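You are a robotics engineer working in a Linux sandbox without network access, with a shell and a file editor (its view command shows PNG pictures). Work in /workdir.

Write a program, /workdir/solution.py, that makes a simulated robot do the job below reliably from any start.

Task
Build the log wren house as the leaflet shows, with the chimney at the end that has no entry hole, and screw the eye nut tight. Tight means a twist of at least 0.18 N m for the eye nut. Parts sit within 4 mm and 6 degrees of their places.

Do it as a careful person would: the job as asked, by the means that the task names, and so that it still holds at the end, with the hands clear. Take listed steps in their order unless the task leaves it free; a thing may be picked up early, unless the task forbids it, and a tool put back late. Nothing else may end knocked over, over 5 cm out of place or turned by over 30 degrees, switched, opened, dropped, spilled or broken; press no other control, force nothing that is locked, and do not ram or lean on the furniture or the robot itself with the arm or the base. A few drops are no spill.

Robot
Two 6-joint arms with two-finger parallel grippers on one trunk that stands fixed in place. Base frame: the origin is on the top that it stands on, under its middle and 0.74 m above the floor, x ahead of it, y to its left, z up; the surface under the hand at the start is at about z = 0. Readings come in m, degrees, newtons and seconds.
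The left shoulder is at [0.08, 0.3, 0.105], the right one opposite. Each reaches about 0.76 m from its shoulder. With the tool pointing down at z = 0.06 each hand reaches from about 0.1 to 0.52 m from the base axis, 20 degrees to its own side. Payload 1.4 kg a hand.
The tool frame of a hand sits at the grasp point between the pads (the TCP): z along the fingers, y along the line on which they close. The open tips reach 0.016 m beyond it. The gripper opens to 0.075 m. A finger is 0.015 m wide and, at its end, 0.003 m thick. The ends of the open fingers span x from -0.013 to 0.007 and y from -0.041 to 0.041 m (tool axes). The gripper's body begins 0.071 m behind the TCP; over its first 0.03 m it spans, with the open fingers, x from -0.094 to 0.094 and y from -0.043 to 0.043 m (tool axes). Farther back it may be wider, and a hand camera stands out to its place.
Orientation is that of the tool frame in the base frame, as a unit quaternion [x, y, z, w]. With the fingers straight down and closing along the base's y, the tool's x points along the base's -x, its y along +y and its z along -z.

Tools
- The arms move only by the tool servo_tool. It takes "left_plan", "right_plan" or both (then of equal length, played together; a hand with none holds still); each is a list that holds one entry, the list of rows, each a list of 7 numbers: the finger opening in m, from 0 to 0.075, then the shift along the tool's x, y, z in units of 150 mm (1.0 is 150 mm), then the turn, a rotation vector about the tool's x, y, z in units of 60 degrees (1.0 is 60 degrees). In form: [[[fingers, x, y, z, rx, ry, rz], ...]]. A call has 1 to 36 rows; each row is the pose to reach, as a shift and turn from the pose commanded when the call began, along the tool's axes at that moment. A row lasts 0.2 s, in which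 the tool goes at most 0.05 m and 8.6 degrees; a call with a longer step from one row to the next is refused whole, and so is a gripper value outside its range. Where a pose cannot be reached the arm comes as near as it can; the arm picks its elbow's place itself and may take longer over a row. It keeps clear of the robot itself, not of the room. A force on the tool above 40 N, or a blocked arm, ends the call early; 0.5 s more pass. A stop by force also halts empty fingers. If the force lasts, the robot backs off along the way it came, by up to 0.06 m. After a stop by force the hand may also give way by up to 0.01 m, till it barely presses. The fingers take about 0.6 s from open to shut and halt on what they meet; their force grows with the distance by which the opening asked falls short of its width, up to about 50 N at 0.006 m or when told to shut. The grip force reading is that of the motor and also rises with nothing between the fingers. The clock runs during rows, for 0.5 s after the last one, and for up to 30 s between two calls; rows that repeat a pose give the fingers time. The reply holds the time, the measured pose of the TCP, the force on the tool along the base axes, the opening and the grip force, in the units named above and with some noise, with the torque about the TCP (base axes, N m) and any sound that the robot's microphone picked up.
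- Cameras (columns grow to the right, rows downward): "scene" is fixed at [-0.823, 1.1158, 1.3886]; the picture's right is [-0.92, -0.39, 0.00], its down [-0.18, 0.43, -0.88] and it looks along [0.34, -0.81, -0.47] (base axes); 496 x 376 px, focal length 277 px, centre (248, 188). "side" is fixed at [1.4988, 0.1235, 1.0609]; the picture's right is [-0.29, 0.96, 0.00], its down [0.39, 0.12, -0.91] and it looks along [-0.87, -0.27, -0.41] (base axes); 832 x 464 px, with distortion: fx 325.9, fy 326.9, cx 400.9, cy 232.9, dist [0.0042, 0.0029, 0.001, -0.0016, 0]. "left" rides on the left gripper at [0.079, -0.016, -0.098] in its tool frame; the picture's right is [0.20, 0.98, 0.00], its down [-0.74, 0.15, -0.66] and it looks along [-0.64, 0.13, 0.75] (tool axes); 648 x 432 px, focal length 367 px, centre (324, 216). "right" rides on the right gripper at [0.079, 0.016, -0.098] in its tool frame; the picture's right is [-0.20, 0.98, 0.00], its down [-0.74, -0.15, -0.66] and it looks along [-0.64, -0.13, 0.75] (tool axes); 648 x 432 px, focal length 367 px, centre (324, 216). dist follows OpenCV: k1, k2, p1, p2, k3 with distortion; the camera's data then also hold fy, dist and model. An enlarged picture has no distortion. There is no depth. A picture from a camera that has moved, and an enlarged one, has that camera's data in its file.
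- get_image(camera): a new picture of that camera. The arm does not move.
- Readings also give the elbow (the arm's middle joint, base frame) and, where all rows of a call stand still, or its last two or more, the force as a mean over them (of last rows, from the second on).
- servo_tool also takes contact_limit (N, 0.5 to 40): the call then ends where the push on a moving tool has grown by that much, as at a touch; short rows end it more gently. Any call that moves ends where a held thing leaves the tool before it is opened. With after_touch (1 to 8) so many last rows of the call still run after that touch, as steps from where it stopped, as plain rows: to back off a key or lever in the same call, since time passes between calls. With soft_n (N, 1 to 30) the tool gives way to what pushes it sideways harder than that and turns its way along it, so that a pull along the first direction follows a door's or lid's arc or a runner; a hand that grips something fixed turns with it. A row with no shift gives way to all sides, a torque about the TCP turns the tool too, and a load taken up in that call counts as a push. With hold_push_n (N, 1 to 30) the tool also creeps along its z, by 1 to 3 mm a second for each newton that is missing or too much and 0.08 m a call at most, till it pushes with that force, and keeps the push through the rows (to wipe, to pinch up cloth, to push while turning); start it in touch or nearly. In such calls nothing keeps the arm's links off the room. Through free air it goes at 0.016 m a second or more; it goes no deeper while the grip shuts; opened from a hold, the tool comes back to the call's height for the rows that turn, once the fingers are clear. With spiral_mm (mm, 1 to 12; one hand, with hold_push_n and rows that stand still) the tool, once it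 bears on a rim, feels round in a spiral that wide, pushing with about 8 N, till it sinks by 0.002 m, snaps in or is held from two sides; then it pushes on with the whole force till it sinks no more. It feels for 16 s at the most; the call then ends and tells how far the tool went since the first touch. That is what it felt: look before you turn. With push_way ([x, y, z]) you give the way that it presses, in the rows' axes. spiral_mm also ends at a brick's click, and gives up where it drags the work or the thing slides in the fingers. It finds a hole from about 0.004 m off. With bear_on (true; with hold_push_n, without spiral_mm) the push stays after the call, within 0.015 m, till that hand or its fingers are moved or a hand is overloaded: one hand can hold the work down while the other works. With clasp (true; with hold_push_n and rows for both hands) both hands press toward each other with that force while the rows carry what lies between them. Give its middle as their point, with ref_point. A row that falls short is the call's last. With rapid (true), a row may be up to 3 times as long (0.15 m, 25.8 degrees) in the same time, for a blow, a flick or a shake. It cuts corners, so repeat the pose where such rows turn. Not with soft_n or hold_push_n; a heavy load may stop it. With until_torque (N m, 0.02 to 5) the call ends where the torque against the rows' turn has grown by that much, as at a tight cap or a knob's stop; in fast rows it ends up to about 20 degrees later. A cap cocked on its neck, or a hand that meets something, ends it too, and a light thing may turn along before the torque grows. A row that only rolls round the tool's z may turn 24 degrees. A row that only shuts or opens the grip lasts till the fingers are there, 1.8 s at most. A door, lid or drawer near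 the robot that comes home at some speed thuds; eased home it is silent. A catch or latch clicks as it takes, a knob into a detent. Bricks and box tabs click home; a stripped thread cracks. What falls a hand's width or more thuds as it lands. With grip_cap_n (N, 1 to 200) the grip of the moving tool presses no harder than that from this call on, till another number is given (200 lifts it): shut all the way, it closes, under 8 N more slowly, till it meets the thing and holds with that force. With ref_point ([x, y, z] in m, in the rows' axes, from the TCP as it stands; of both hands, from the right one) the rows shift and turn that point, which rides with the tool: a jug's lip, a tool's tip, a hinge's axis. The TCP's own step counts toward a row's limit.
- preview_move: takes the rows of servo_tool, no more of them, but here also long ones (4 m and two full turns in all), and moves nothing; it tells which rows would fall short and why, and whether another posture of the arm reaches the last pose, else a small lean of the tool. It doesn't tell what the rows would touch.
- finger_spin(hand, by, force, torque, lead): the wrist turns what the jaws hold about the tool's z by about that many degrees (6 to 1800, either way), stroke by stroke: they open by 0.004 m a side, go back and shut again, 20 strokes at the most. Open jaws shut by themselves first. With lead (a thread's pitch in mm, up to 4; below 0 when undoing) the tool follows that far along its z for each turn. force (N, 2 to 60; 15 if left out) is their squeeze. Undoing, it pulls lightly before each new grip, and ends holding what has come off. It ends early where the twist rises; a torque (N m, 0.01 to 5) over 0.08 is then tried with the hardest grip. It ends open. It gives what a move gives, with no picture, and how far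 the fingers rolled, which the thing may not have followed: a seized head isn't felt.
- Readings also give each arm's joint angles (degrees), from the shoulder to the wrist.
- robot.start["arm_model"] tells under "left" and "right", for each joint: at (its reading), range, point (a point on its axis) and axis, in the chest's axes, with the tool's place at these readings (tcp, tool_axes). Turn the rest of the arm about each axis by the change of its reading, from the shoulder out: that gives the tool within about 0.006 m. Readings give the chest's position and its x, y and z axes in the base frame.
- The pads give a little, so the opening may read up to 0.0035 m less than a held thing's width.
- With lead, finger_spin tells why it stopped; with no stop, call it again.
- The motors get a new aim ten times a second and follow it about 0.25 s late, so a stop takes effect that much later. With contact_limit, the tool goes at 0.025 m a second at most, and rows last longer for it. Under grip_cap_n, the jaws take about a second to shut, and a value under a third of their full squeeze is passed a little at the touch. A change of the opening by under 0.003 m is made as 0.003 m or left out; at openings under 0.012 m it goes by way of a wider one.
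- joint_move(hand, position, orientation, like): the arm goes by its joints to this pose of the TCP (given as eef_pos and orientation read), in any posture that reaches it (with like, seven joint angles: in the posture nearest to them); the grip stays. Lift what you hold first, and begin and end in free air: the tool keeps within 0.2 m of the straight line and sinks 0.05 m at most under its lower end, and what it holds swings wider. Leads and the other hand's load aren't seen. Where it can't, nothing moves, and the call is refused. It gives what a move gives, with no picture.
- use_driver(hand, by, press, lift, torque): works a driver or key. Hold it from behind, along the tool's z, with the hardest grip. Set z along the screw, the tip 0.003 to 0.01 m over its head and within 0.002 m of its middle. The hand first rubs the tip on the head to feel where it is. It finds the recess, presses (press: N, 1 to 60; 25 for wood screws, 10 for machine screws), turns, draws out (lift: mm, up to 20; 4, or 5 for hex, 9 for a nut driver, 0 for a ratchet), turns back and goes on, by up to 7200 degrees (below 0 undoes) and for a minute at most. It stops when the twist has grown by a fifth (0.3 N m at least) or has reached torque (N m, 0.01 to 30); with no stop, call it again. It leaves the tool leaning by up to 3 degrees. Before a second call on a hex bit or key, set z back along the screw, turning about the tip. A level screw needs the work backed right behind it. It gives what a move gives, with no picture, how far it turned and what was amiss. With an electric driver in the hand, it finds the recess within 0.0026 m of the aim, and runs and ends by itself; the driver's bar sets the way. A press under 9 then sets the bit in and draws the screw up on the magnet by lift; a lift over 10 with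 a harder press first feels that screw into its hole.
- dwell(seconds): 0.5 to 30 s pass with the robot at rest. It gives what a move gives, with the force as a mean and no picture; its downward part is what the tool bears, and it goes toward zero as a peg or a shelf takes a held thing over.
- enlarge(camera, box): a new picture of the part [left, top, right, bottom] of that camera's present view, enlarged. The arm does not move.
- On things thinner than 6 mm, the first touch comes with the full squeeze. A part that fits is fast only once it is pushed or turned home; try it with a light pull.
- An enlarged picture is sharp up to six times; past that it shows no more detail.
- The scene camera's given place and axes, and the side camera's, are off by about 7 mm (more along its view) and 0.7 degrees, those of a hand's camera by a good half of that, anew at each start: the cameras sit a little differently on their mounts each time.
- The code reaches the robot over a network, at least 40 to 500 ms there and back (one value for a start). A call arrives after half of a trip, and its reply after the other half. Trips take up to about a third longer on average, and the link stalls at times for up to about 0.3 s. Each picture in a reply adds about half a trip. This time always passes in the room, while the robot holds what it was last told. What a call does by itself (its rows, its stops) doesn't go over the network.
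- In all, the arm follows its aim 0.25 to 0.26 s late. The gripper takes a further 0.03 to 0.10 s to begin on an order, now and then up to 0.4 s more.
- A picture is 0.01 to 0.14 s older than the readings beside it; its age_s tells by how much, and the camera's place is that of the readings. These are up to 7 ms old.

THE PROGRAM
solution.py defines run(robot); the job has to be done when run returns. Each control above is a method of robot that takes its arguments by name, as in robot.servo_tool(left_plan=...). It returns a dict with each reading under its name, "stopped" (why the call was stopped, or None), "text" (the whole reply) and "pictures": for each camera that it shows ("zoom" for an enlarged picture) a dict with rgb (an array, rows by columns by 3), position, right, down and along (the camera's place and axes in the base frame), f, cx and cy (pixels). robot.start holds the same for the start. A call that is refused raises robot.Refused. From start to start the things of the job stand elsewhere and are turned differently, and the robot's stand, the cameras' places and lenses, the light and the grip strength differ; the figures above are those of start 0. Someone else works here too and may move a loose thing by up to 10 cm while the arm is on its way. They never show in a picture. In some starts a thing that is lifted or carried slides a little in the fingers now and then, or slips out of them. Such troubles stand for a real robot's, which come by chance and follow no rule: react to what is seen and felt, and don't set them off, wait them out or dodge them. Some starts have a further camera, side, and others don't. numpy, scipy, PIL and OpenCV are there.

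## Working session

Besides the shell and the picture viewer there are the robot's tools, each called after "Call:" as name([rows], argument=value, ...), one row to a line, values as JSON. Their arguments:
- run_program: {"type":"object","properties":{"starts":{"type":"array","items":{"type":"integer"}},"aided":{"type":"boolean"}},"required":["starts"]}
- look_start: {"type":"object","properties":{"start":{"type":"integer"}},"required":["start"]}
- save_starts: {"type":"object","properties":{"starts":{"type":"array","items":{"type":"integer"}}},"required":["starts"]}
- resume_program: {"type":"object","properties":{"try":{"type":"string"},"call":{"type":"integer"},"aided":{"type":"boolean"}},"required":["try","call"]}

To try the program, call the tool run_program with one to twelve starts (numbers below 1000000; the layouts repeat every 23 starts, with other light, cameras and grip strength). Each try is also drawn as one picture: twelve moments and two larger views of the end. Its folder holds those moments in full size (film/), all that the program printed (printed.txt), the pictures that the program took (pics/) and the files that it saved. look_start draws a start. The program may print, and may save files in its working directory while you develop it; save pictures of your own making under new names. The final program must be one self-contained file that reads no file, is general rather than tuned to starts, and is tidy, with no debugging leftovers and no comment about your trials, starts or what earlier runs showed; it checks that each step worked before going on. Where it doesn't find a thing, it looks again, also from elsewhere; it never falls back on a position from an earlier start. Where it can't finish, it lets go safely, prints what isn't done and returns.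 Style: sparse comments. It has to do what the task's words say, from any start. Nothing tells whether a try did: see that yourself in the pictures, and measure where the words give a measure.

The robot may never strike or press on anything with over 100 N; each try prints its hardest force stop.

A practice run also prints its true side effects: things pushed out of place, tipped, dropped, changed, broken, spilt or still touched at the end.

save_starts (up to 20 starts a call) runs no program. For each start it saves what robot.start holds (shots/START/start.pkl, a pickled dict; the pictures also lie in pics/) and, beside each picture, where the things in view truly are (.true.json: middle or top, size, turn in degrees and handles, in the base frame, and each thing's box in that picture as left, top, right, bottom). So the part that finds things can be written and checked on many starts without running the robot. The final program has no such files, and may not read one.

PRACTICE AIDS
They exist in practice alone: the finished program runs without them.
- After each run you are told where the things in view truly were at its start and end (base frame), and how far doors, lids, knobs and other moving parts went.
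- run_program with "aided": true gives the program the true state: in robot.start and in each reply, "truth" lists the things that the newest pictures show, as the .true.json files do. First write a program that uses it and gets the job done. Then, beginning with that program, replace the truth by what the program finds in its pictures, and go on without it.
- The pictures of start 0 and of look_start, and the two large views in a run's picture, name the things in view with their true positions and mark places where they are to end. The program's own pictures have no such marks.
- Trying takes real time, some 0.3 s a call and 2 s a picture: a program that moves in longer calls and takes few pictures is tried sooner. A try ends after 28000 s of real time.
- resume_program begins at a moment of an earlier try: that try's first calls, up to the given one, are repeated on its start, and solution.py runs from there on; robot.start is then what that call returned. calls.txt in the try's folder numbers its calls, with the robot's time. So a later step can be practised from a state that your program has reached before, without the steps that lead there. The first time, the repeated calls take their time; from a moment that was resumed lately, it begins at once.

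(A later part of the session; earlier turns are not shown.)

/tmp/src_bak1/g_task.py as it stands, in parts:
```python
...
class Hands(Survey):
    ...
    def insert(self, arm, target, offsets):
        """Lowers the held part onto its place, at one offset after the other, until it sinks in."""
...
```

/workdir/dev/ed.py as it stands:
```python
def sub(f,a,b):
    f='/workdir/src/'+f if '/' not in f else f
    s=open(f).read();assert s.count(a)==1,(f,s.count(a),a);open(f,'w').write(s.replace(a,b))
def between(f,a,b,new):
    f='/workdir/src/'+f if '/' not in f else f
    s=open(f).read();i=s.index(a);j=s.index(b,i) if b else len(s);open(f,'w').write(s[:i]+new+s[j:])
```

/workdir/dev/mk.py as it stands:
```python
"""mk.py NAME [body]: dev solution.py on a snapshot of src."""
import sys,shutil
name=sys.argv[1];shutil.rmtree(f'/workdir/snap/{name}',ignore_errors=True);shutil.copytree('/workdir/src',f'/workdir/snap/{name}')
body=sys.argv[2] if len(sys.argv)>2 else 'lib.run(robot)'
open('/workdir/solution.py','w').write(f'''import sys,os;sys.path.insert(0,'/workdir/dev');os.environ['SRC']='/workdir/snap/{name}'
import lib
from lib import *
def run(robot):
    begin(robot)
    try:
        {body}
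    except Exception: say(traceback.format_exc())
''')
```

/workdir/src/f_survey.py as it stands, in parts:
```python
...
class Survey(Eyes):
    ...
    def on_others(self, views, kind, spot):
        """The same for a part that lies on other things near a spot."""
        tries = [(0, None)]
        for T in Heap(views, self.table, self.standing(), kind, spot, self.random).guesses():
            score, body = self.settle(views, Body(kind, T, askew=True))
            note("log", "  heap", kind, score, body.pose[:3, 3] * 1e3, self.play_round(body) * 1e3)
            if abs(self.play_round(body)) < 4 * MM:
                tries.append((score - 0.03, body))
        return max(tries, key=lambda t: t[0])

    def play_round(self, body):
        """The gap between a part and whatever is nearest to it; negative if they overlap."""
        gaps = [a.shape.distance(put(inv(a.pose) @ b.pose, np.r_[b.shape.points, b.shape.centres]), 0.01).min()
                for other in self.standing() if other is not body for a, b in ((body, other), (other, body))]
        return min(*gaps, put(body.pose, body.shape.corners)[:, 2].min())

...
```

```bash
cd /workdir; python - <<'EOF'
import sys;sys.path.insert(0,'/workdir/dev')
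from ed import *
sub('f_survey.py','if abs(self.play_round(body)) < 4 * MM:','if -6 * MM < self.play_round(body) < 4 * MM:')
sub('f_survey.py','return min(*gaps, put(body.pose, body.shape.corners)[:, 2].min())','return min(*gaps, 2 * put(body.pose, body.shape.corners)[:, 2].min())')
EOF
python dev/mk.py a38 "import stress;job=Job(robot);late=int(robot.start['pictures']['left']['rgb'].sum())%8>2;say('MODE',late,os.getcwd());stress.stress(job,(lambda n:.5*(n>11)) if late else (lambda n:.4),19 if late else 12)"; python dev/build.py /tmp/sol.py; free -m
```

```text
unused robot_pieces d
unused leaflet_pieces d
unused unseen_pieces d
2376 lines; long: 19 [369, 371, 860, 928, 1287, 1303, 1394, 1440, 1488, 1537, 1559, 1617, 1755, 1814, 1824, 1840, 1845, 1894, 2269]
               total        used        free      shared  buff/cache   available
Mem:            3984         380        3421          13         424        3604
Swap:              0           0           0
```

Call:
run_program(starts=[69,70,72,74,75,77,78,80])

```text
start 69: the program ran to its end; ended at 940 s after 539 calls; force stops 0; side effects: none; picture: runs/038_start69/film.png
truly, at the start (base frame, m): notched log middle [0.189, 0.142, 0.011], turned -93.0 degrees; notched log middle [0.239, 0.179, 0.011], turned -84.0 degrees; notched log middle [0.314, 0.175, 0.011], turned -80.0 degrees; notched log middle [0.379, 0.177, 0.011], turned -89.0 degrees; notched log middle [0.04, -0.159, 0.011], turned 167.0 degrees; notched log middle [0.425, 0.161, 0.011], turned -89.0 degrees; notched log middle [0.561, 0.18, 0.011], turned -112.0 degrees; notched log middle [0.287, -0.218, 0.011], turned -91.0 degrees; notched log middle [0.481, -0.257, 0.011], turned -84.0 degrees; notched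 log middle [0.33, -0.219, 0.011], turned -91.0 degrees; notched log middle [0.381, -0.23, 0.011], turned -87.0 degrees; notched log middle [0.43, -0.223, 0.011], turned -90.0 degrees; entry gable middle [0.476, 0.365, 0.035], turned 8.0 degrees; plain gable middle [0.523, -0.056, 0.035], turned 87.0 degrees; roof board middle [0.282, 0.341, 0.011], turned -90.0 degrees; roof board middle [0.274, -0.387, 0.011], turned -85.0 degrees
truly, at the end (base frame, m): notched log middle [0.278, -0.026, 0.05], turned -90.0 degrees; notched log middle [0.279, -0.026, 0.027], turned -90.0 degrees; notched log middle [0.388, -0.025, 0.05], turned -90.0 degrees; notched log middle [0.334, 0.029, 0.039], turned 0.0 degrees; notched log middle [0.388, -0.024, 0.073], turned 90.0 degrees; notched log middle [0.334, 0.03, 0.062], turned 1.0 degrees; notched log middle [0.334, 0.029, 0.084], turned -179.0 degrees; notched log middle [0.389, -0.025, 0.027], turned -90.0 degrees; notched log middle [0.334, -0.081, 0.084], turned 1.0 degrees; notched log middle [0.333, -0.08, 0.062], turned -179.0 degrees; notched log middle [0.334, -0.081, 0.039], turned 0.0 degrees; notched log middle [0.279, -0.025, 0.073], turned -91.0 degrees; entry gable middle [0.278, -0.027, 0.119], turned -90.0 degrees; plain gable middle [0.388, -0.026, 0.119], turned 90.0 degrees; roof board middle [0.332, 0.029, 0.128], turned -89.0 degrees; roof board middle [0.366, -0.221, 0.011], turned 97.0 degrees

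start 70: the program ran to its end; ended at 1370 s after 708 calls; force stops 0; side effects: none; picture: runs/038_start70/film.png
truly, at the start (base frame, m): notched log middle [0.155, 0.242, 0.011], turned -105.0 degrees; notched log middle [0.271, 0.212, 0.011], turned -100.0 degrees; notched log middle [0.322, 0.227, 0.011], turned -90.0 degrees; notched log middle [0.376, 0.213, 0.011], turned -86.0 degrees; notched log middle [0.149, -0.119, 0.011], turned 66.0 degrees; notched log middle [0.43, 0.221, 0.011], turned -91.0 degrees; notched log middle [0.485, 0.241, 0.011], turned -101.0 degrees; notched log middle [0.267, -0.157, 0.011], turned -107.0 degrees; notched log middle [0.479, -0.209, 0.011], turned -82.0 degrees; notched log middle [0.329, -0.159, 0.011], turned -91.0 degrees; notched log middle [0.377, -0.158, 0.011], turned -84.0 degrees; notched log middle [0.429, -0.195, 0.011], turned -89.0 degrees; entry gable middle [0.568, 0.364, 0.035], turned -78.0 degrees; plain gable middle [0.472, 0.022, 0.035], turned -76.0 degrees; roof board middle [0.299, 0.388, 0.011], turned -95.0 degrees; roof board middle [0.224, -0.323, 0.011], turned 87.0 degrees
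truly, at the end (base frame, m): notched log middle [0.334, 0.078, 0.085], turned -178.0 degrees; notched log middle [0.389, 0.025, 0.027], turned 91.0 degrees; notched log middle [0.337, -0.031, 0.085], turned 1.0 degrees; notched log middle [0.389, 0.024, 0.05], turned -89.0 degrees; notched log middle [0.279, 0.024, 0.027], turned 90.0 degrees; notched log middle [0.333, 0.079, 0.039], turned -179.0 degrees; notched log middle [0.332, 0.078, 0.062], turned -179.0 degrees; notched log middle [0.39, 0.024, 0.073], turned -88.0 degrees; notched log middle [0.28, 0.022, 0.073], turned -88.0 degrees; notched log middle [0.335, -0.031, 0.039], turned -179.0 degrees; notched log middle [0.335, -0.032, 0.062], turned -179.0 degrees; notched log middle [0.279, 0.022, 0.05], turned -89.0 degrees; entry gable middle [0.568, 0.364, 0.035], turned -78.0 degrees; plain gable middle [0.475, 0.024, 0.035], turned -72.0 degrees; roof board middle [0.299, 0.388, 0.011], turned -95.0 degrees; roof board middle [0.224, -0.323, 0.011], turned 87.0 degrees

start 72: the program ran to its end; ended at 3983 s after 1559 calls; force stops 0; side effects: none; picture: runs/038_start72/film.png
truly, at the start (base frame, m): notched log middle [0.19, 0.244, 0.011], turned -98.0 degrees; notched log middle [0.28, 0.257, 0.011], turned -89.0 degrees; notched log middle [0.323, 0.258, 0.011], turned -87.0 degrees; notched log middle [0.384, 0.268, 0.011], turned -87.0 degrees; notched log middle [0.159, -0.117, 0.011], turned -9.0 degrees; notched log middle [0.545, 0.198, 0.011], turned -91.0 degrees; notched log middle [0.479, 0.307, 0.011], turned -100.0 degrees; notched log middle [0.28, -0.109, 0.011], turned -99.0 degrees; notched log middle [0.481, -0.158, 0.011], turned -98.0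 degrees; notched log middle [0.33, -0.119, 0.011], turned -91.0 degrees; notched log middle [0.388, -0.11, 0.011], turned -89.0 degrees; notched log middle [0.43, -0.123, 0.011], turned -90.0 degrees; entry gable middle [0.491, 0.45, 0.035], turned 13.0 degrees; plain gable middle [0.457, 0.085, 0.035], turned 83.0 degrees; roof board middle [0.271, 0.43, 0.011], turned -94.0 degrees; roof board middle [0.319, -0.28, 0.011], turned -93.0 degrees
truly, at the end (base frame, m): notched log middle [0.389, 0.073, 0.027], turned -90.0 degrees; notched log middle [0.279, 0.073, 0.027], turned -90.0 degrees; notched log middle [0.334, 0.128, 0.039], turned 0.0 degrees; notched log middle [0.334, 0.018, 0.039], turned 0.0 degrees; notched log middle [0.39, 0.072, 0.05], turned -90.0 degrees; notched log middle [0.338, 0.128, 0.085], turned 0.0 degrees; notched log middle [0.336, 0.127, 0.062], turned 180.0 degrees; notched log middle [0.282, 0.073, 0.073], turned -90.0 degrees; notched log middle [0.338, 0.018, 0.085], turned 180.0 degrees; notched log middle [0.28, 0.073, 0.05], turned -90.0 degrees; notched log middle [0.336, 0.017, 0.062], turned 180.0 degrees; notched log middle [0.392, 0.072, 0.073], turned -90.0 degrees; entry gable middle [0.282, 0.074, 0.12], turned -90.0 degrees; plain gable middle [0.563, 0.014, 0.033], turned -31.0 degrees; roof board middle [0.279, 0.339, 0.011], turned -146.0 degrees; roof board middle [0.319, -0.28, 0.011], turned -93.0 degrees
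/workdir/snap/a38/d_detect.py:203: RuntimeWarning: overflow encountered in square
  near = np.exp(-0.5 * (cv2.distanceTransform(free.astype(np.uint8), cv2.DIST_L2, 3) / 3.5) ** 2)

start 74: the program ran to its end; ended at 1619 s after 832 calls; force stops 0; side effects: wh log7 is still touched; picture: runs/038_start74/film.png
truly, at the start (base frame, m): notched log middle [0.124, 0.108, 0.011], turned 11.0 degrees; notched log middle [0.253, 0.114, 0.011], turned -83.0 degrees; notched log middle [0.32, 0.123, 0.011], turned -90.0 degrees; notched log middle [0.372, 0.111, 0.011], turned -96.0 degrees; notched log middle [0.194, -0.229, 0.011], turned 80.0 degrees; notched log middle [0.43, 0.121, 0.011], turned -91.0 degrees; notched log middle [0.471, 0.112, 0.011], turned -90.0 degrees; notched log middle [0.262, -0.295, 0.011], turned -97.0 degrees; notched log middle [0.476, -0.27, 0.011], turned -97.0 degrees; notched log middle [0.322, -0.257, 0.011], turned -98.0 degrees; notched log middle [0.388, -0.292, 0.011], turned -91.0 degrees; notched log middle [0.43, -0.273, 0.011], turned -90.0 degrees; entry gable middle [0.607, 0.232, 0.035], turned -50.0 degrees; plain gable middle [0.5, -0.089, 0.035], turned 98.0 degrees; roof board middle [0.298, 0.285, 0.011], turned -86.0 degrees; roof board middle [0.318, -0.447, 0.011], turned -89.0 degrees
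truly, at the end (base frame, m): notched log middle [0.282, -0.077, 0.028], turned 90.0 degrees; notched log middle [0.39, -0.135, 0.067], turned 180.0 degrees; notched log middle [0.337, -0.024, 0.062], turned 0.0 degrees; notched log middle [0.366, -0.187, 0.012], turned -179.0 degrees; notched log middle [0.284, -0.078, 0.051], turned 90.0 degrees; notched log middle [0.43, 0.121, 0.011], turned -91.0 degrees; notched log middle [0.272, 0.358, 0.127], turned -2.0 degrees; notched log middle [0.392, -0.076, 0.028], turned 90.0 degrees; notched log middle [0.38, -0.211, 0.011], turned 179.0 degrees; notched log middle [0.394, -0.078, 0.051], turned -90.0 degrees; notched log middle [0.338, -0.132, 0.039], turned 0.0 degrees; notched log middle [0.337, -0.022, 0.039], turned -180.0 degrees; entry gable middle [0.607, 0.232, 0.035], turned -50.0 degrees; plain gable middle [0.5, -0.089, 0.035], turned 98.0 degrees; roof board middle [0.298, 0.285, 0.011], turned -86.0 degrees; roof board middle [0.318, -0.447, 0.011], turned -89.0 degrees
While clearing the hands: there is no room to lay the log down

start 75: the program ran to its end; ended at 858 s after 446 calls; force stops 0; side effects: wh log5 is still touched; picture: runs/038_start75/film.png
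truly, at the start (base frame, m): notched log middle [0.114, 0.121, 0.011], turned 178.0 degrees; notched log middle [0.261, 0.168, 0.011], turned -70.0 degrees; notched log middle [0.33, 0.158, 0.011], turned -89.0 degrees; notched log middle [0.384, 0.169, 0.011], turned -89.0 degrees; notched log middle [0.135, -0.198, 0.011], turned -94.0 degrees; notched log middle [0.433, 0.159, 0.011], turned -87.0 degrees; notched log middle [0.487, 0.15, 0.011], turned -88.0 degrees; notched log middle [0.213, -0.204, 0.011], turned -92.0 degrees; notched log middle [0.582, -0.264, 0.011], turned 144.0 degrees; notched log middle [0.329, -0.207, 0.011], turned -88.0 degrees; notched log middle [0.378, -0.219, 0.011], turned -84.0 degrees; notched log middle [0.478, -0.226, 0.011], turned -86.0 degrees; entry gable middle [0.53, 0.056, 0.035], turned 88.0 degrees; plain gable middle [0.481, -0.026, 0.035], turned -86.0 degrees; roof board middle [0.386, 0.323, 0.011], turned -89.0 degrees; roof board middle [0.317, -0.378, 0.011], turned -91.0 degrees
truly, at the end (base frame, m): notched log middle [0.284, -0.028, 0.051], turned 90.0 degrees; notched log middle [0.338, 0.027, 0.039], turned 0.0 degrees; notched log middle [0.394, -0.029, 0.051], turned -90.0 degrees; notched log middle [0.34, 0.025, 0.062], turned 0.0 degrees; notched log middle [0.286, 0.359, 0.115], turned 0.0 degrees; notched log middle [0.285, -0.03, 0.073], turned -90.0 degrees; notched log middle [0.395, -0.03, 0.073], turned -90.0 degrees; notched log middle [0.282, -0.027, 0.028], turned -90.0 degrees; notched log middle [0.582, -0.264, 0.011], turned 144.0 degrees; notched log middle [0.392, -0.027, 0.028], turned -90.0 degrees; notched log middle [0.338, -0.083, 0.039], turned 0.0 degrees; notched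 log middle [0.339, -0.084, 0.062], turned 180.0 degrees; entry gable middle [0.53, 0.056, 0.035], turned 88.0 degrees; plain gable middle [0.481, -0.026, 0.035], turned -86.0 degrees; roof board middle [0.386, 0.323, 0.011], turned -89.0 degrees; roof board middle [0.317, -0.378, 0.011], turned -91.0 degrees
While clearing the hands: there is no room to lay the log down

start 77: the program ran to its end; ended at 2257 s after 1089 calls; force stops 0; side effects: none; picture: runs/038_start77/film.png
truly, at the start (base frame, m): notched log middle [0.199, 0.213, 0.011], turned 117.0 degrees; notched log middle [0.283, 0.223, 0.011], turned -87.0 degrees; notched log middle [0.34, 0.213, 0.011], turned -87.0 degrees; notched log middle [0.385, 0.236, 0.011], turned -90.0 degrees; notched log middle [0.179, -0.159, 0.011], turned 128.0 degrees; notched log middle [0.432, 0.238, 0.011], turned -89.0 degrees; notched log middle [0.528, 0.197, 0.011], turned -91.0 degrees; notched log middle [0.28, -0.171, 0.011], turned -82.0 degrees; notched log middle [0.497, -0.205, 0.011], turned -113.0 degrees; notched log middle [0.33, -0.169, 0.011], turned -91.0 degrees; notched log middle [0.382, -0.168, 0.011], turned -84.0 degrees; notched log middle [0.43, -0.173, 0.011], turned -90.0 degrees; entry gable middle [0.586, 0.368, 0.035], turned 98.0 degrees; plain gable middle [0.515, 0.031, 0.035], turned -48.0 degrees; roof board middle [0.275, 0.387, 0.011], turned -90.0 degrees; roof board middle [0.295, -0.321, 0.011], turned -90.0 degrees
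truly, at the end (base frame, m): notched log middle [0.28, 0.026, 0.027], turned 90.0 degrees; notched log middle [0.391, 0.025, 0.027], turned -90.0 degrees; notched log middle [0.336, 0.08, 0.039], turned -1.0 degrees; notched log middle [0.338, 0.079, 0.062], turned -1.0 degrees; notched log middle [0.283, 0.025, 0.073], turned 89.0 degrees; notched log middle [0.281, 0.026, 0.05], turned -91.0 degrees; notched log middle [0.339, 0.079, 0.084], turned 179.0 degrees; notched log middle [0.391, 0.024, 0.05], turned -91.0 degrees; notched log middle [0.337, -0.031, 0.084], turned 179.0 degrees; notched log middle [0.335, -0.03, 0.039], turned 179.0 degrees; notched log middle [0.336, -0.031, 0.062], turned 179.0 degrees; notched log middle [0.393, 0.024, 0.073], turned -91.0 degrees; entry gable middle [0.284, 0.025, 0.119], turned 89.0 degrees; plain gable middle [0.394, 0.023, 0.119], turned -91.0 degrees; roof board middle [0.341, 0.079, 0.128], turned -92.0 degrees; roof board middle [0.339, -0.032, 0.128], turned -91.0 degrees

start 78: the program ran to its end; ended at 2220 s after 881 calls; force stops 0; side effects: none; picture: runs/038_start78/film.png
truly, at the start (base frame, m): notched log middle [0.214, 0.169, 0.011], turned -90.0 degrees; notched log middle [0.28, 0.171, 0.011], turned -90.0 degrees; notched log middle [0.328, 0.161, 0.011], turned -93.0 degrees; notched log middle [0.38, 0.169, 0.011], turned -90.0 degrees; notched log middle [0.152, -0.129, 0.011], turned -150.0 degrees; notched log middle [0.427, 0.172, 0.011], turned -87.0 degrees; notched log middle [0.547, 0.104, 0.011], turned -90.0 degrees; notched log middle [0.283, -0.217, 0.011], turned -87.0 degrees; notched log middle [0.48, -0.245, 0.011], turned -90.0 degrees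; notched log middle [0.33, -0.219, 0.011], turned -91.0 degrees; notched log middle [0.38, -0.22, 0.011], turned -89.0 degrees; notched log middle [0.432, -0.212, 0.011], turned -94.0 degrees; entry gable middle [0.575, 0.301, 0.035], turned -171.0 degrees; plain gable middle [0.479, -0.018, 0.035], turned -104.0 degrees; roof board middle [0.319, 0.326, 0.011], turned -91.0 degrees; roof board middle [0.352, -0.379, 0.011], turned -86.0 degrees
truly, at the end (base frame, m): notched log middle [0.332, 0.029, 0.039], turned 1.0 degrees; notched log middle [0.331, 0.028, 0.062], turned 2.0 degrees; notched log middle [0.278, -0.028, 0.05], turned -89.0 degrees; notched log middle [0.388, -0.025, 0.05], turned -89.0 degrees; notched log middle [0.279, -0.026, 0.027], turned -89.0 degrees; notched log middle [0.332, 0.028, 0.084], turned 2.0 degrees; notched log middle [0.336, -0.082, 0.084], turned 2.0 degrees; notched log middle [0.389, -0.025, 0.027], turned -89.0 degrees; notched log middle [0.388, -0.025, 0.073], turned -88.0 degrees; notched log middle [0.334, -0.081, 0.039], turned -179.0 degrees; notched log middle [0.278, -0.029, 0.073], turned -88.0 degrees; notched log middle [0.335, -0.081, 0.062], turned -178.0 degrees; entry gable middle [0.267, -0.046, 0.106], turned 93.0 degrees; plain gable middle [0.518, -0.019, 0.011], turned 89.0 degrees; roof board middle [0.476, 0.185, 0.011], turned -21.0 degrees; roof board middle [0.343, -0.084, 0.12], turned -84.0 degrees
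/workdir/snap/a38/d_detect.py:203: RuntimeWarning: overflow encountered in square
  near = np.exp(-0.5 * (cv2.distanceTransform(free.astype(np.uint8), cv2.DIST_L2, 3) / 3.5) ** 2)

start 80: the program ran to its end; ended at 1495 s after 728 calls; force stops 0; side effects: wh front was dropped, not set down; wh roof2 was dropped, not set down; picture: runs/038_start80/film.png
truly, at the start (base frame, m): notched log middle [0.126, 0.09, 0.011], turned 30.0 degrees; notched log middle [0.237, 0.122, 0.011], turned -86.0 degrees; notched log middle [0.28, 0.12, 0.011], turned -89.0 degrees; notched log middle [0.33, 0.106, 0.011], turned -90.0 degrees; notched log middle [0.154, -0.204, 0.011], turned -86.0 degrees; notched log middle [0.37, 0.132, 0.011], turned -92.0 degrees; notched log middle [0.444, 0.142, 0.011], turned -93.0 degrees; notched log middle [0.227, -0.257, 0.011], turned -94.0 degrees; notched log middle [0.453, -0.272, 0.011], turned -110.0 degrees; notched log middle [0.286, -0.275, 0.011], turned -91.0 degrees; notched log middle [0.338, -0.296, 0.011], turned -93.0 degrees; notched log middle [0.386, -0.306, 0.011], turned -86.0 degrees; entry gable middle [0.509, -0.059, 0.035], turned 88.0 degrees; plain gable middle [0.427, -0.068, 0.035], turned -111.0 degrees; roof board middle [0.223, 0.272, 0.011], turned -91.0 degrees; roof board middle [0.214, -0.439, 0.011], turned -85.0 degrees
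truly, at the end (base frame, m): notched log middle [0.229, -0.077, 0.027], turned 90.0 degrees; notched log middle [0.284, -0.023, 0.039], turned 0.0 degrees; notched log middle [0.282, -0.025, 0.062], turned 0.0 degrees; notched log middle [0.227, -0.081, 0.073], turned -90.0 degrees; notched log middle [0.281, -0.136, 0.085], turned 0.0 degrees; notched log middle [0.337, -0.08, 0.073], turned -90.0 degrees; notched log middle [0.281, -0.026, 0.085], turned 0.0 degrees; notched log middle [0.339, -0.077, 0.027], turned -90.0 degrees; notched log middle [0.283, -0.135, 0.062], turned -180.0 degrees; notched log middle [0.228, -0.079, 0.05], turned -90.0 degrees; notched log middle [0.283, -0.133, 0.039], turned -180.0 degrees; notched log middle [0.338, -0.079, 0.05], turned 90.0 degrees; entry gable middle [0.225, -0.082, 0.12], turned -90.0 degrees; plain gable middle [0.336, -0.082, 0.12], turned -90.0 degrees; roof board middle [0.384, 0.164, 0.011], turned -121.0 degrees; roof board middle [0.31, -0.245, 0.011], turned 91.0 degrees
```

```bash
cd /workdir; cat > dev/ev.sh <<'EOF'
# ev.sh RUN: main events
for d in runs/$1*; do echo "== $d"; grep -E "MODE|DROP|SETBACK|LOST|FOUND|DETOUR|RELAY|GAVE|DONE|OUT|Error|Traceback|STOPPED|check " $d/log.txt | grep -v "slipped out" | sed 's/  */ /g; s/\[ /[/g; s/ \]/]/g; s/ [0-9]*s\]/]/' | cut -c1-${2:-120}; done
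EOF
bash dev/ev.sh 038_start69; bash dev/ev.sh 038_start70;  bash dev/ev.sh 038_start74;  bash dev/ev.sh 038_start75
```

```text
== runs/038_start69
[0] MODE True /workdir/runs/038_start69
[357] DETOUR 11 log [0.56 0.18 0.01] left [7.63 0. 5.56] lean 30.00 roll 0.00 [121.98 -110.35 10.55] [-67.79 38.23 87.46
[366] SETBACK the log sits badly in the hand
[387] SETBACK the log sits badly in the hand
[511] DROP 15 roof [67.49 -24.77 56.2]
[512] LOST roof [400.67 -100.55 176.54]
[524] FOUND roof True [367.02 -222.12 19.13] [-179.52 -11.12 -0.09]
[531] SETBACK no grasp takes the roof to its place
[531] SETBACK no grasp takes the roof to its place
[531] SETBACK no grasp takes the roof to its place
[531] SETBACK no grasp takes the roof to its place
[531] SETBACK no grasp takes the roof to its place
[531] SETBACK no grasp takes the roof to its place
[531] SETBACK no grasp takes the roof to its place
[531] SETBACK no grasp takes the roof to its place
[531] SETBACK no grasp takes the roof to its place
[531] SETBACK no grasp takes the roof to its place
[531] GAVE UP no grasp takes the roof to its place
== runs/038_start70
[0] MODE False /workdir/runs/038_start70
[82] LOST log [269.95 212.14 10.53]
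[82] SETBACK a part is not where it was
[89] FOUND log False [213.66 217.2 11.15] [-0.01 0.26 74.41]
[126] DROP 2 log [80.08 -41.6 35.85]
[127] LOST log [414.44 -72.59 76.51]
[145] check log 0.72 [407.35 -83.43 23.16]
[145] FOUND log True [407.35 -83.43 23.16] [-41.27 -3.7 34.65]
[151] DETOUR 2 log [0.41 -0.08 0.02] right [-78.28 -4. 7.36] lean 42.00 roll 0.00 [481.58 -325.88 10.55] [1.44 -2.33 140
[205] DROP 3 log [-54.11 66.25 42.45]
[206] LOST log [281.02 146.53 81.27]
[214] FOUND log False [286.17 188.5 10.22] [0.33 127.03 127.09]
[383] DROP 8 log [-32.24 41.64 31.42]
[384] LOST log [245.64 64.2 103.99]
[395] FOUND log True [220.04 48.24 34.37] [-17.43 11.71 117.44]
[504] SETBACK the arm fell short
[508] SETBACK the arm fell short
[510] DETOUR 10 log [0.15 0.24 0.01] left [-33.15 0. 8.49] lean 14.00 roll 0.00 [490.24 271.18 10.55] [12.12 38.25 80.79
[512] SETBACK the arm fell short
[513] DETOUR 10 log [0.15 0.24 0.01] left [-74. 0. 9.] lean 0.00 roll 0.00 [416.53 263.8 10.55] [-2.93 47.38 61.36 69.02
[545] DROP 10 log [-78.81 -8.03 70.]
[546] LOST log [254.97 70.9 156.22]
[563] check log 0.76 [246.62 173.41 28.12]
[563] FOUND log True [246.62 173.41 28.12] [8.7 13.67 -113.49]
[574] LOST log [286.77 185.78 10.38]
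[574] SETBACK a part is not where it was
[581] FOUND log False [288.23 197.27 10.68] [89.95 0.64 0.61]
[655] RELAY log left [268.71 -122.73 231.78] [-5.2 -30.29 28.66] 56 [-28.63 0. 6.56]
[698] DONE
== runs/038_start74
[0] MODE False /workdir/runs/038_start74
[89] DROP 1 log [-94.32 46.56 71.86]
[90] LOST log [297.69 -28.94 100.55]
[102] FOUND log True [343.93 -35.39 36.33] [-75.6 -47.9 40.66]
[108] DETOUR 1 log [0.34 -0.03 0.04] left [76.15 -2.34 8.16] lean 21.14 roll 16.00 [134.65 114.28 10.55] [-17.36 -8.3 14
[197] DROP 3 log [-50.18 31.2 46.3]
[198] LOST log [286.94 11.3 86.23]
[209] FOUND log True [277.7 25.57 20.82] [6.36 29.87 -165.81]
[215] DETOUR 3 log [0.28 0.03 0.02] right [-74. 0. 9.] lean 0.00 roll 0.00 [305.33 -326.23 10.55] [-7.79 23.85 99.86 56.
[246] DROP 3 log [-73.66 29.75 67.7]
[247] LOST log [263.7 9.79 106.82]
[257] FOUND log True [261.37 30.07 22.94] [85.23 14.18 29.06]
[263] RELAY log left [446.82 -197.93 159.07] [24.3 -14.39 51.01] 57 [-27.45 0. 6.92]
[324] DROP 4 log [-29.45 0.83 45.89]
[325] LOST log [251.68 -74.52 96.07]
[338] FOUND log True [254.75 -72.81 37.22] [23.21 -9.27 70.74]
[344] DETOUR 4 log [0.25 -0.07 0.04] right [74. 0. 9.] lean 0.00 roll 0.00 [240.65 -327.31 10.55] [6.12 7.78 120.99 51.7
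[375] DROP 4 log [-72.95 -58.25 62.74]
[376] LOST log [209.42 -133.2 113.35]
[387] FOUND log True [209.69 -128.33 17.39] [34.59 -44.99 -109.84]
[393] DETOUR 4 log [0.21 -0.13 0.02] left [-1.21 4. 8.97] lean 14.00 roll 0.00 [166.42 -170.51 10.55] [-75.81 46.97 61.5
[504] DROP 6 log [58.24 -27.68 47.94]
[505] LOST log [394.61 -158.38 109.89]
[513] FOUND log False [382.17 -201.86 10.52] [89.82 -6.08 -6.19]
[533] DROP 6 log [34.93 -37.62 39.19]
[534] LOST log [370.83 -167.7 100.67]
[554] check log 0.54 [365.7 -183.62 11.18]
[564] check log 0.59 [365.34 -183.93 11.25]
[564] FOUND log False [365.34 -183.93 11.25] [-3.09 -125.81 125.85]
[608] DROP 7 log [-24.89 -7.71 62.61]
[609] LOST log [311.18 -138.94 125.6]
[620] FOUND log True [310.4 -138.46 69.17] [0.1 -2.58 -16.15]
[638] DROP 7 log [2.87 -11.93 73.41]
[639] LOST log [339.19 -142.07 135.96]
[651] FOUND log True [315.26 -160.95 40.28] [18.8 55.78 -141.75]
[668] DROP 7 log [7.37 -44.54 66.01]
[669] LOST log [343.35 -175.11 128.57]
[681] FOUND log True [319.85 -235.69 27.85] [6.84 -13.79 94.6]
[698] DROP 7 log [10.76 -12.26 61.22]
[699] LOST log [347.98 -143.37 123.95]
[707] FOUND log False [381.12 -211.79 10.59] [-89.98 1.18 -1.16]
[816] SETBACK the log would not go in
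[818] SETBACK there is no room to lay the log down
[819] SETBACK there is no room to lay the log down
[820] SETBACK there is no room to lay the log down
[821] SETBACK there is no room to lay the log down
[822] SETBACK there is no room to lay the log down
[823] SETBACK there is no room to lay the log down
[823] GAVE UP there is no room to lay the log down
== runs/038_start75
[0] MODE True /workdir/runs/038_start75
[130] LOST log [379.32 -219.38 10.73]
[130] SETBACK a part is not where it was
[138] FOUND log False [433.47 -233.36 10.84] [-0.06 -0.07 -79.28]
[426] SETBACK the log would not go in
[428] SETBACK there is no room to lay the log down
[429] SETBACK there is no room to lay the log down
[430] SETBACK there is no room to lay the log down
[431] SETBACK there is no room to lay the log down
[432] SETBACK there is no room to lay the log down
[433] SETBACK there is no room to lay the log down
[434] SETBACK there is no room to lay the log down
[435] SETBACK there is no room to lay the log down
[436] SETBACK there is no room to lay the log down
[437] SETBACK there is no room to lay the log down
[437] GAVE UP there is no room to lay the log down
```

```bash
cd /workdir; for d in runs/038*; do echo $d $(stat -c %y $d/survey.pkl | cut -c12-19) $(stat -c %y $d/log.txt | cut -c12-19) $(grep CHECKPOINT $d/log.txt | tail -1 | cut -c1-60); done; cat > dev/f.sh <<'EOF'
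f () { awk -v a=$2 -v b=$3 '{k=substr($1,2)+0} k>=a&&k<=b' runs/$1*/log.txt | sed 's/  */ /g; s/\[ /[/g; s/ \]/]/g; s/ [0-9]*s\]/]/' | grep -v -E "cost|CHECK" | cut -c1-${4:-140}; }
EOF
source dev/f.sh; f 038_start69 357 390 150 | grep -v guess; f 038_start75 305 345 150
```

```text
runs/038_start69 05:29:07 05:46:57 [531 924s] CHECKPOINT cpu 145.38
runs/038_start70 05:29:03 05:58:21 [655 1264s] CHECKPOINT cpu 331.99
runs/038_start72 05:28:49 06:45:54 [1467 3656s] CHECKPOINT cpu 1334.03
runs/038_start74 05:28:50 05:59:21 [713 1360s] CHECKPOINT cpu 249.13
runs/038_start75 05:28:56 05:47:11 [317 622s] CHECKPOINT cpu 120.88
runs/038_start77 05:28:54 06:10:24 [1053 2181s] CHECKPOINT cpu 451.60
runs/038_start78 05:29:08 06:11:33 [866 2178s] CHECKPOINT cpu 720.79
runs/038_start80 05:29:12 05:56:56 [720 1477s] CHECKPOINT cpu 224.63
[357] fit log 0.77 d=[-0.75 -0.49 0.09] [0.59 -0.04 -0.1] | marks 0.67 [-0.1 -0.04 -0. 0.05 -0.05 -0.02] [-0.09 -0.06 -0.02 0.01 -0.16 -0.04]
[357] PLACED log 0 0.77 [333.41 -81.4 85.57]
[357] misfit [-0.65 -0.64 0.13 -0.65 -0.46 0.06] [0.59 -0.04 -0.09]
[357] DETOUR 11 log [0.56 0.18 0.01] left [7.63 0. 5.56] lean 30.00 roll 0.00 [121.98 -110.35 10.55] [-67.79 38.23 87.46 55.39 -28.92 -80.86]
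[360] fit log 0.73 d=[1.12 -0.47 0.01] [-0.03 0.09 -0.38] |
[364] grip log 20.00 [-1.57 -2.26 2.66]
[366] settle log [0.5 0.69 0.54 0.71 0.52 0.51 0.45 0.73 0.57]
[366] regard 0.73 [23.07 -2.59 -1.72] [0.34 3.75 -1.31]
[366] fit log 0.73 d=[0. 0. 0.] [0. 0. 0.] |
[366] SETBACK the log sits badly in the hand
[368] settle log [0.71 0.71 0.57 0.68 0.61 0.66 0.64 0.66 0.67 0.72 0.5 0.51 0.65 0.45 0.5 0.67 0.65 0.7 0.59 0.66 0.54 0.63 0.68 0.63 0.67 0.69 0.58 
[368] regard 0.71 [0.29 -0.03 -0.12] [0.03 0.86 -0.21]
[368] fit log 0.71 d=[0. 0. 0.] [0. 0. 0.] |
[371] fit roof 0.00 d=[0. 2.22 0.02] [-0.06 0. 0.06] |
[372] settle log [0.72 0.54]
[372] regard 0.72 [-0.66 -0.08 0.07] [-0.09 -1.59 0.36]
[372] fit log 0.72 d=[0. 0. 0.] [0. 0. 0.] |
[376] fit roof 0.00 d=[0. -1.21 -0.] [-0.04 -0. 0.26] log 0.50 d=[-0.21 0.16 0.1] [0. 0.12 0.47] |
[376] PLAN 11 log [0.29 0.18 0.01] left [-12.23 0. 7.07] lean 10.00 roll 0.00 [334.51 29.16 85.48] [-46.08 21.84 83.89 64.39 8.31 -44.57]
[381] fit roof 0.66 d=[0.16 -0.6 -0.14] [0.28 0.06 0.28] entry 0.61 d=[0.37 1.46 0.02] [0.02 0.02 0.18] |0.46
[385] grip log 20.00 [0.5 0.72 0.46]
[387] settle log [0.51 0.61 0.51 0.54 0.52 0.5 0.48 0.49 0.49 0.79]
[387] regard 0.79 [-21.24 -0.85 0.52] [0.02 0.16 0.01]
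[387] fit log 0.79 d=[0. 0. 0.] [0. 0. 0.] |
[387] SETBACK the log sits badly in the hand
[388] settle log [0.78]
[388] regard 0.78 [-0.03 -0. 0.03] [0.01 0.01 -0.]
[388] fit log 0.78 d=[0. 0. 0.] [0. 0. 0.] |
[308] fit log 0.70 d=[0.46 0.53 0.44] [0.17 -0.23 -0.23] | marks 0.67 [0.05 -0.03 -0.04 -0.02 -0.08 0.02] [-0.04 0. -0.02 -0.06 -0. -0.01]
[308] settle log [0.7 0.7 0.46 0.49 0.37 0.34 0.36 0.45 0.42 0.43 0.41 0.43 0.48 0.41 0.49 0.7 0.46 0.4 0.48 0.4 0.71 0.43 0.71 0.47 0.4 0.46 0.71 0.4
[308] regard 0.70 [0.01 0.02 0.01] [0.15 0. -0.01]
[308] fit log 0.70 d=[0. 0. 0.] [0. 0. 0.] |
[309] rehearse [1.42 0.68 6.33] [0.18 -0.14 -0.02] [0.07 -0.23 0.64 -0.18 -0.04 0.1] [0. 0.]
[310] rehearse [-0.71 -0.33 7.51] [0.25 -0.21 -0.02] [0.02 0.44 -0.81 0.69 -0.04 0.04] [0.95 0.45]
[311] peck [-0.54 -0.2 -1.03] [0.08 -0.03 0.03] [0.04 0.1 -0.99 0.96 -0.04 0.]
[313] fit log 0.68 d=[0.16 -0.2 0.16] [0.23 -0.04 0.2] | marks 0.69 [0.1 -0.07 -0.13 0.12 -0.22 0.21] [0.04 -0.13 0.18 -0.26 -0.02 -0.1]
[313] settle log [0.69 0.69 0.44 0.69 0.44 0.4 0.41 0.44 0.69 0.47 0.4 0.43 0.45 0.39 0.49 0.48 0.42 0.36 0.36 0.69 0.44 0.45 0.4 0.44 0.34 0.44 0.54 
[313] regard 0.69 [0.01 0. -0.] [0.15 -0.01 0.02]
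[313] fit log 0.69 d=[0. 0. 0.] [0. 0. 0.] |
[313] misfit [0.03 0. -0.19 0.03 -0.05 -0.18] [0.53 0.01 0.03]
[317] fit log 0.69 d=[-0.31 -0.24 0.06] [-0.63 0.09 0.04] | marks 0.68 [0.01 -0.07 -0.03 0.05 -0.1 0.02] [0.03 -0.01 0. -0.04 0.02 -0.05]
[317] PLACED log 0 0.69 [389.02 -26.23 74.06]
[317] misfit [-0.02 -0.1 -0.02 -0.02 -0.15 0.15] [-0.63 0.09 0.02]
[317] PLAN 10 log [0.13 -0.2 0.01] left [-28.63 0. 6.56] lean 30.00 roll 0.00 [334.07 29.17 85.48] [-54.15 8.39 103.02 47.49 21.93 -44.87]
[323] fit roof 0.79 d=[0.99 -1.22 -0.03] [0.09 -0.04 -0.3] log 0.75 d=[0.34 -0.47 0.05] [0.01 -0.03 1.16] |
[327] grip log 20.10 [0.1 0.07 0.44]
[329] settle log [0.69 0.69 0.59 0.69 0.52 0.53 0.67 0.46 0.55 0.41 0.45 0.41 0.45 0.39 0.4 0.69 0.6 0.69 0.59 0.69 0.6 0.7 0.58 0.69 0.6 0.7 0.57 0.3
[329] regard 0.69 [0.91 0.02 0.87] [0.07 -0.13 -0.25]
[329] fit log 0.69 d=[0. 0. 0.] [0. 0. 0.] |
[335] fit log 0.41 d=[1.34 -0.88 1.18] [-0.18 1.09 -0.42] | marks 0.56 [-0.25 -0.09 -0.01 0.07 0.05 0.09] [-0.01 -0.03 -0.02 0.01 0.04 0.03]
[335] settle log [0.45 0.5 0.42 0.52 0.71 0.36 0.37 0.34 0.4 0.35 0.38 0.36 0.33 0.38 0.43 0.43 0.4 0.34 0.39 0.44 0.41 0.71 0.48 0.45 0.63 0.71 0.47 
[335] regard 0.71 [-2.27 0.53 -5.31] [0.26 5.42 0.5]
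[335] fit log 0.71 d=[0. 0. 0.] [0. 0. 0.] |
[335] fit log 0.72 d=[-0.06 -0. 0.09] [0.11 -0.05 -0.01] | marks 0.56 [-0.24 -0.07 -0.01 0.06 0.02 0.08] [0.05 -0.01 -0.02 -0.02 0.03 0.03]
[336] rehearse [-0.51 -0.03 6.87] [-0.05 0.19 0.07] [0.01 0.04 -0.01 0.09 -0.15 -0.15] [0. 0.]
[337] peck [3.14 1.93 2.74] [0.12 -1.45 0.48] [-0.06 -0.62 -0.39 0.34 1.4 -0.04]
[339] fit log 0.72 d=[-0.19 0.24 -0.18] [0.36 1.11 0.15] | marks 0.46 [-0.52 -0.27 -0.08 0.37 0.43 0.23] [0.14 0.1 0.17 0.02 0.42 -0.23]
[339] settle log [0.71 0.72 0.51 0.5 0.42 0.35 0.34 0.46 0.47 0.45 0.46 0.37 0.49 0.42 0.48 0.72 0.5 0.72 0.51 0.47 0.41 0.45 0.71 0.34 0.36 0.35 0.35
[339] regard 0.71 [-0.01 0.01 0.01] [0.21 0.01 -0.01]
[339] fit log 0.71 d=[0. 0. 0.] [0. 0. 0.] |
[339] misfit [1.2 3.3 4.93 1.22 1.85 3.71] [1. -0.63 0.76]
[342] fit log 0.73 d=[-0.44 -0.19 0.23] [0.11 0.27 -0.13] | marks 0.42 [-0.15 -0.05 0.07 0.22 0.07 0.11] [0.25 -0.04 0.03 0.11 0.11 -0.01]
[343] rehearse [-0.15 1. 7.55] [0.06 0.01 0.09] [0.05 -0.12 0.09 0.1 0.05 -0.03] [0. 0.]
[344] rehearse [-0.29 -0.29 7.77] [0.16 0.2 0.15] [-0. 0.14 -0.36 0.55 -0.02 -0.19] [-0.1 0.67]
[345] peck [2.44 0.88 2.54] [0.18 -1.28 0.46] [-0.15 -0.53 -0.52 0.56 1.33 -0.12]
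```

```bash
cd /workdir; for s in 72 77 78 80; do bash dev/ev.sh 038_start$s 110 | uniq -c | sed 's/^ *1 //' | head -60; done
```

```text
== runs/038_start72
[0] MODE True /workdir/runs/038_start72
[382] DROP 12 plain [8.52 7.54 41.58]
[383] LOST plain [396.63 81.89 126.51]
[392] FOUND plain False [520.05 16.45 10.12] [66.73 -73.2 -73.22]
[425] RELAY plain right [287. -95.03 291.82] [1.88 45.63 127.83] 98 [3.2 -0. 56.31]
[574] SETBACK the roof would not go in
[598] OUT entry 0.59
[598] LOST entry [275.89 72.12 87.38]
[598] OUT plain 0.69
[608] FOUND entry True [275.19 70.41 86.36] [-0.05 -0.5 89.97]
[614] DETOUR 12 plain [0.39 0.07 0.08] left [1.57 -0. 56.89] lean 21.00 roll 0.00 [171.18 -172.95 0.] [-77.16 
[645] DROP 12 entry [-1.8 19.31 41.15]
[646] LOST entry [276.9 95.29 127.3]
[672] check entry 0.74 [130.88 98.34 11.13]
[672] FOUND entry True [130.88 98.34 11.13] [-73.6 62.78 -62.04]
[684] OUT log 0.57
[684] LOST log [330.73 127.05 86.05]
[701] check log 0.64 [331.33 127.61 86.25]
[701] FOUND log True [331.33 127.61 86.25] [-2.99 0.75 0.17]
[701] DETOUR 11 log [0.33 0.13 0.09] right [-15.33 0. 6.24] lean 20.00 roll 0.00 [335.75 -123.22 10.55] [16.87
[719] RELAY entry right [373.81 -139.82 297.09] [-67.95 -95.25 31.77] 56 [2.66 0. 56.55]
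[719] DETOUR 11 entry [0.13 0.1 0.01] right [-24.62 -9.94 22.94] lean 85.83 roll -72.50 [137.07 117.07 0.] [54
[733] SETBACK the hands cannot meet
[825] DROP 12 plain [-166.79 -27. 57.67]
[826] LOST plain [223.36 48.32 142.81]
[834] FOUND plain False [218.42 59.44 10.43] [75.14 -59.26 -59.68]
[840] RELAY entry right [386.24 171.47 270.65] [2.47 -70.49 -13.92] 392 [-16.72 0. 51.03]
[846] LOST nut [183.64 -8.81 12.3]
[846] SETBACK a part is not where it was
[853] FOUND nut False [157.38 -26.14 12.45] [32.59 -124.16 -97.74]
[853] RELAY plain right [253.62 40.34 237.78] [-6.4 55.6 153.5] 280 [19.2 -0. 50.31]
[881] DROP 12 plain [41.06 9.1 62.75]
[882] LOST plain [432.23 84.02 147.6]
[947] SETBACK the arm fell short
[951] SETBACK the arm fell short
[965] check plain 0.46 [327.08 75.99 -0.02]
[1036] RELAY entry left [243.08 27.88 217.43] [22.44 49. -116.3] 294 [17.57 -0. 50.89]
[1169] SETBACK no plain is to be found
[1242] SETBACK no plain is to be found
[1251] check plain 0.51 [299.87 81.71 0.07]
[1254] check plain 0.49 [301.24 67.54 0.14]
[1272] check plain 0.28 [587.82 0.16 -0.14]
[1309] check plain 0.25 [628.83 269.22 60.36]
[1334] SETBACK no plain is to be found
[1369] check plain 0.35 [577.36 3.85 0.02]
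[1377] SETBACK the arm fell short
[1395] check plain 0.29 [608.54 -15.67 -0.03]
[1433] check plain 0.40 [595.1 -5.38 0.04]
[1517] check plain 0.32 [570.28 15.09 -0.07]
[1551] SETBACK no plain is to be found
[1551] GAVE UP no plain is to be found
== runs/038_start77
[0] MODE True /workdir/runs/038_start77
[105] DETOUR 0 entry [0.59 0.37 0.] left [-1. 1.93 56.73] lean 16.00 roll 16.00 [154.36 65.25 0.] [-69.43 7.69
[214] SETBACK the log sits badly in the hand
[251] LOST log [381.8 -166.72 10.82]
[251] SETBACK a part is not where it was
[259] FOUND log False [353.54 -178.32 10.81] [0.01 0.01 95.4]
[529] DROP 13 entry [-24.99 -24.18 44.95]
[530] LOST entry [253.75 -0.25 130.28]
[541] FOUND entry True [226.54 -14.93 59.13] [-46.86 110.57 105.18]
[547] RELAY entry right [418.72 141.75 263.81] [-69.94 20.83 160.14] 301 [16.72 -0. 51.03]
[601] DROP 14 roof [-2.64 8.99 53.51]
[602] LOST roof [331.91 81.21 172.39]
[613] FOUND roof True [354.89 158.18 8.56] [0.5 15.57 178.36]
[684] DROP 16 ridge [13.28 18. 54.79]
[685] LOST ridge [350.1 40.53 206.82]
[696] FOUND ridge True [345.11 54.84 141.68] [-34.28 0.13 -0.7]
[715] DROP 16 ridge [-10.67 3.92 88.08]
[716] LOST ridge [324.1 28.56 238.13]
[726] FOUND ridge True [300.45 55.13 141.81] [-34.44 -0.47 -3.16]
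[735] LOST ridge [289.49 53.74 149.26]
[735] SETBACK a part is not where it was
[746] FOUND ridge True [300.27 55.26 142.34] [-34.81 -0.16 -3.16]
[765] DROP 16 ridge [1.59 -15.19 45.39]
[766] LOST ridge [336.51 9.2 196.22]
[777] FOUND ridge True [334.61 -6.69 142.14] [34.85 -0.21 -0.16]
[797] DROP 16 ridge [9.33 9.53 48.44]
[798] LOST ridge [346.23 32.14 198.31]
[809] FOUND ridge True [341.04 54.39 141.84] [-34.64 0.4 -0.19]
[828] DROP 16 ridge [-19.16 10.7 80.5]
[829] LOST ridge [316.5 33.69 231.2]
[840] FOUND ridge True [305.59 55.47 142.27] [-34.27 0.5 -0.69]
[883] STOPPED servo_tool stopped in row 11 (left hand): the held thing left the tool; the commanded pose is no
[883] LOST chimney [186.72 48.01 130.72]
[891] FOUND chimney False [190.28 57.88 12.27] [8.05 123.37 123.41]
[909] DROP 17 chimney [-6.9 2.44 36.38]
[910] LOST chimney [384.66 26.82 206.76]
[928] check chimney 0.70 [366.37 32.58 182.4]
[928] FOUND chimney True [334.44 42.04 182.39] [73.34 59.63 53.39]
[934] RELAY chimney left [249.85 24.07 237.7] [57.95 -5.13 54.09] 0 [-3.94 0. 27.87]
[945] LOST chimney [331.73 42.92 180.23]
[945] SETBACK the grip missed
[962] check chimney 0.74 [334.04 41.19 181.69]
[962] FOUND chimney True [334.04 41.19 181.69] [73.57 56.81 53.66]
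[968] RELAY chimney left [324.71 17.32 265.51] [45.68 -37. 50.15] 45 [-1.57 0. 28.89]
[968] DETOUR 17 chimney [0.34 0.04 0.18] left [0. 8.42 18.66] lean 118.00 roll 0.00 [403.25 -228.83 0.] [nan n
[991] SETBACK the other hand missed the part
[1001] RELAY chimney left [332.51 33.69 242.47] [42.32 3.85 34.85] 0 [-3.94 0. 27.87]
[1080] DONE
== runs/038_start78
[0] MODE True /workdir/runs/038_start78
[405] DROP 12 plain [-9.21 21.21 64.96]
[406] LOST plain [381.4 -4.65 150.1]
[418] FOUND plain True [499.28 -20.42 11.48] [-66.23 -62.28 69.28]
[424] RELAY plain right [349.99 -139.71 191.21] [-33.67 15.14 -31.74] 7 [-3.2 0. 56.31]
[501] DROP 14 roof [-67.8 12.69 67.89]
[502] LOST roof [266.25 36.62 186.86]
[514] FOUND roof True [320.69 109.62 9.18] [-10.14 -1.12 1.09]
[533] DROP 14 roof [-7.06 -14.5 52.77]
[534] LOST roof [326.54 7.46 171.72]
[546] FOUND roof True [316.26 108.79 9.89] [-9.61 -0.71 0.53]
[565] DROP 14 roof [4.68 -7.08 72.03]
[566] LOST roof [339.47 15.11 192.32]
[577] FOUND roof True [316.51 126.65 5.36] [-5.49 0.24 -4.]
[594] DROP 14 roof [-41.78 -50.03 63.68]
[595] LOST roof [291.49 -27.16 184.62]
[600] LOST nut [141.19 35.68 12.36]
[614] check roof 0.77 [235.28 20.09 80.88]
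[614] FOUND roof True [235.28 20.09 80.88] [14.43 120.78 -8.12]
[620] check nut 0.69 [142.36 6.44 12.57]
[620] FOUND nut False [142.36 6.44 12.57] [25.28 128.96 103.32]
[626] RELAY roof left [278.63 -185.5 243.68] [39.89 -44.65 -39.43] 3 [1. 0. 23.]
[643] SETBACK the other hand does not see the part
[652] LOST roof [491.69 254.93 22.38]
[659] FOUND roof False [477.23 187.07 -0.84] [0.21 0.71 69.02]
[670] DROP 14 roof [2.32 3.58 57.06]
[671] LOST roof [336.98 -72.81 176.81]
[679] LOST nut [147.49 4.24 12.51]
[688] check roof 0.22 [346.64 -49.11 22.4]
[688] check nut 0.00 [333.29 -55.04 20.59]
[691] check nut 0.58 [314.34 -55.57 18.49]
[691] FOUND nut True [314.34 -55.57 18.49] [26.3 13.78 -0.24]
[746] check roof 0.42 [617.5 117.31 54.37]
[775] OUT plain 0.33
[775] LOST plain [389.42 -27.79 84.96]
[775] OUT entry 0.30
[775] LOST entry [280.07 -26.61 86.79]
[801] check roof 0.60 [342.66 -85.48 115.88]
[801] FOUND roof True [342.66 -85.48 115.88] [-177.48 -11.08 16.23]
[804] FOUND plain True [553.4 -22.64 9.16] [67.8 -70.1 -71.42]
[824] LOST chimney [150.54 174.39 0.16]
[824] FOUND chimney False [157.42 167.86 0.02] [-0.02 0. 9.25]
[866] RELAY roof left [416.15 154.52 242.05] [117.22 29.34 -102.75] 10 [-1. 0. 23.]
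[866] DETOUR 12 roof [0.34 -0.09 0.12] left [-5.66 -49.24 2.8] lean 90.00 roll -90.00 [430.72 -245.9 0.] [nan 
[870] LOST roof [342.34 -85.57 117.47]
[870] SETBACK a part is not where it was
[870] GAVE UP a part is not where it was
== runs/038_start80
[0] MODE True /workdir/runs/038_start80
[411] DROP 13 entry [-4.5 10.77 77.86]
[412] LOST entry [224.65 -64.93 162.78]
[424] FOUND entry True [117.48 -24.7 10.97] [66.06 73.94 74.11]
[430] RELAY entry right [318.09 24.93 180.79] [8.13 53.37 150.94] 112 [1.57 -0. 56.89]
[459] DROP 13 entry [-70.38 -6.4 73.57]
[460] LOST entry [158.52 -81.27 159.29]
[468] FOUND entry False [154.4 -81.83 0.2] [-0.24 0.34 -107.15]
[488] DROP 13 entry [-25.34 -2.19 76.8]
[489] LOST entry [205.48 -75.28 163.14]
[500] FOUND entry True [187.37 -99.25 22.12] [-71.95 -86.68 81.28]
[506] RELAY entry right [319.42 140.35 154.87] [-19.71 -39.07 21.45] 385 [-17.57 0. 50.89]
[514] STOPPED servo_tool stopped in row 6 (right hand): the held thing left the tool; the commanded pose is no
[514] LOST entry [187.75 -98.33 67.5]
[527] FOUND entry True [189.61 -96.38 22.69] [-75.05 -84.7 78.46]
[533] RELAY entry right [426.43 -70.43 256.72] [-55.79 -31.38 -34.82] 378 [-18.4 0. 50.65]
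[666] SETBACK the roof would not go in
[694] DROP 14 roof [31.45 -54.53 54.79]
[695] LOST roof [311.52 -179.33 174.19]
[714] check roof 0.76 [311.53 -243.71 21.65]
[714] FOUND roof True [311.53 -243.71 21.65] [179.08 2.22 0.05]
      9 [720] SETBACK no grasp takes the roof to its place
[720] GAVE UP no grasp takes the roof to its place
```

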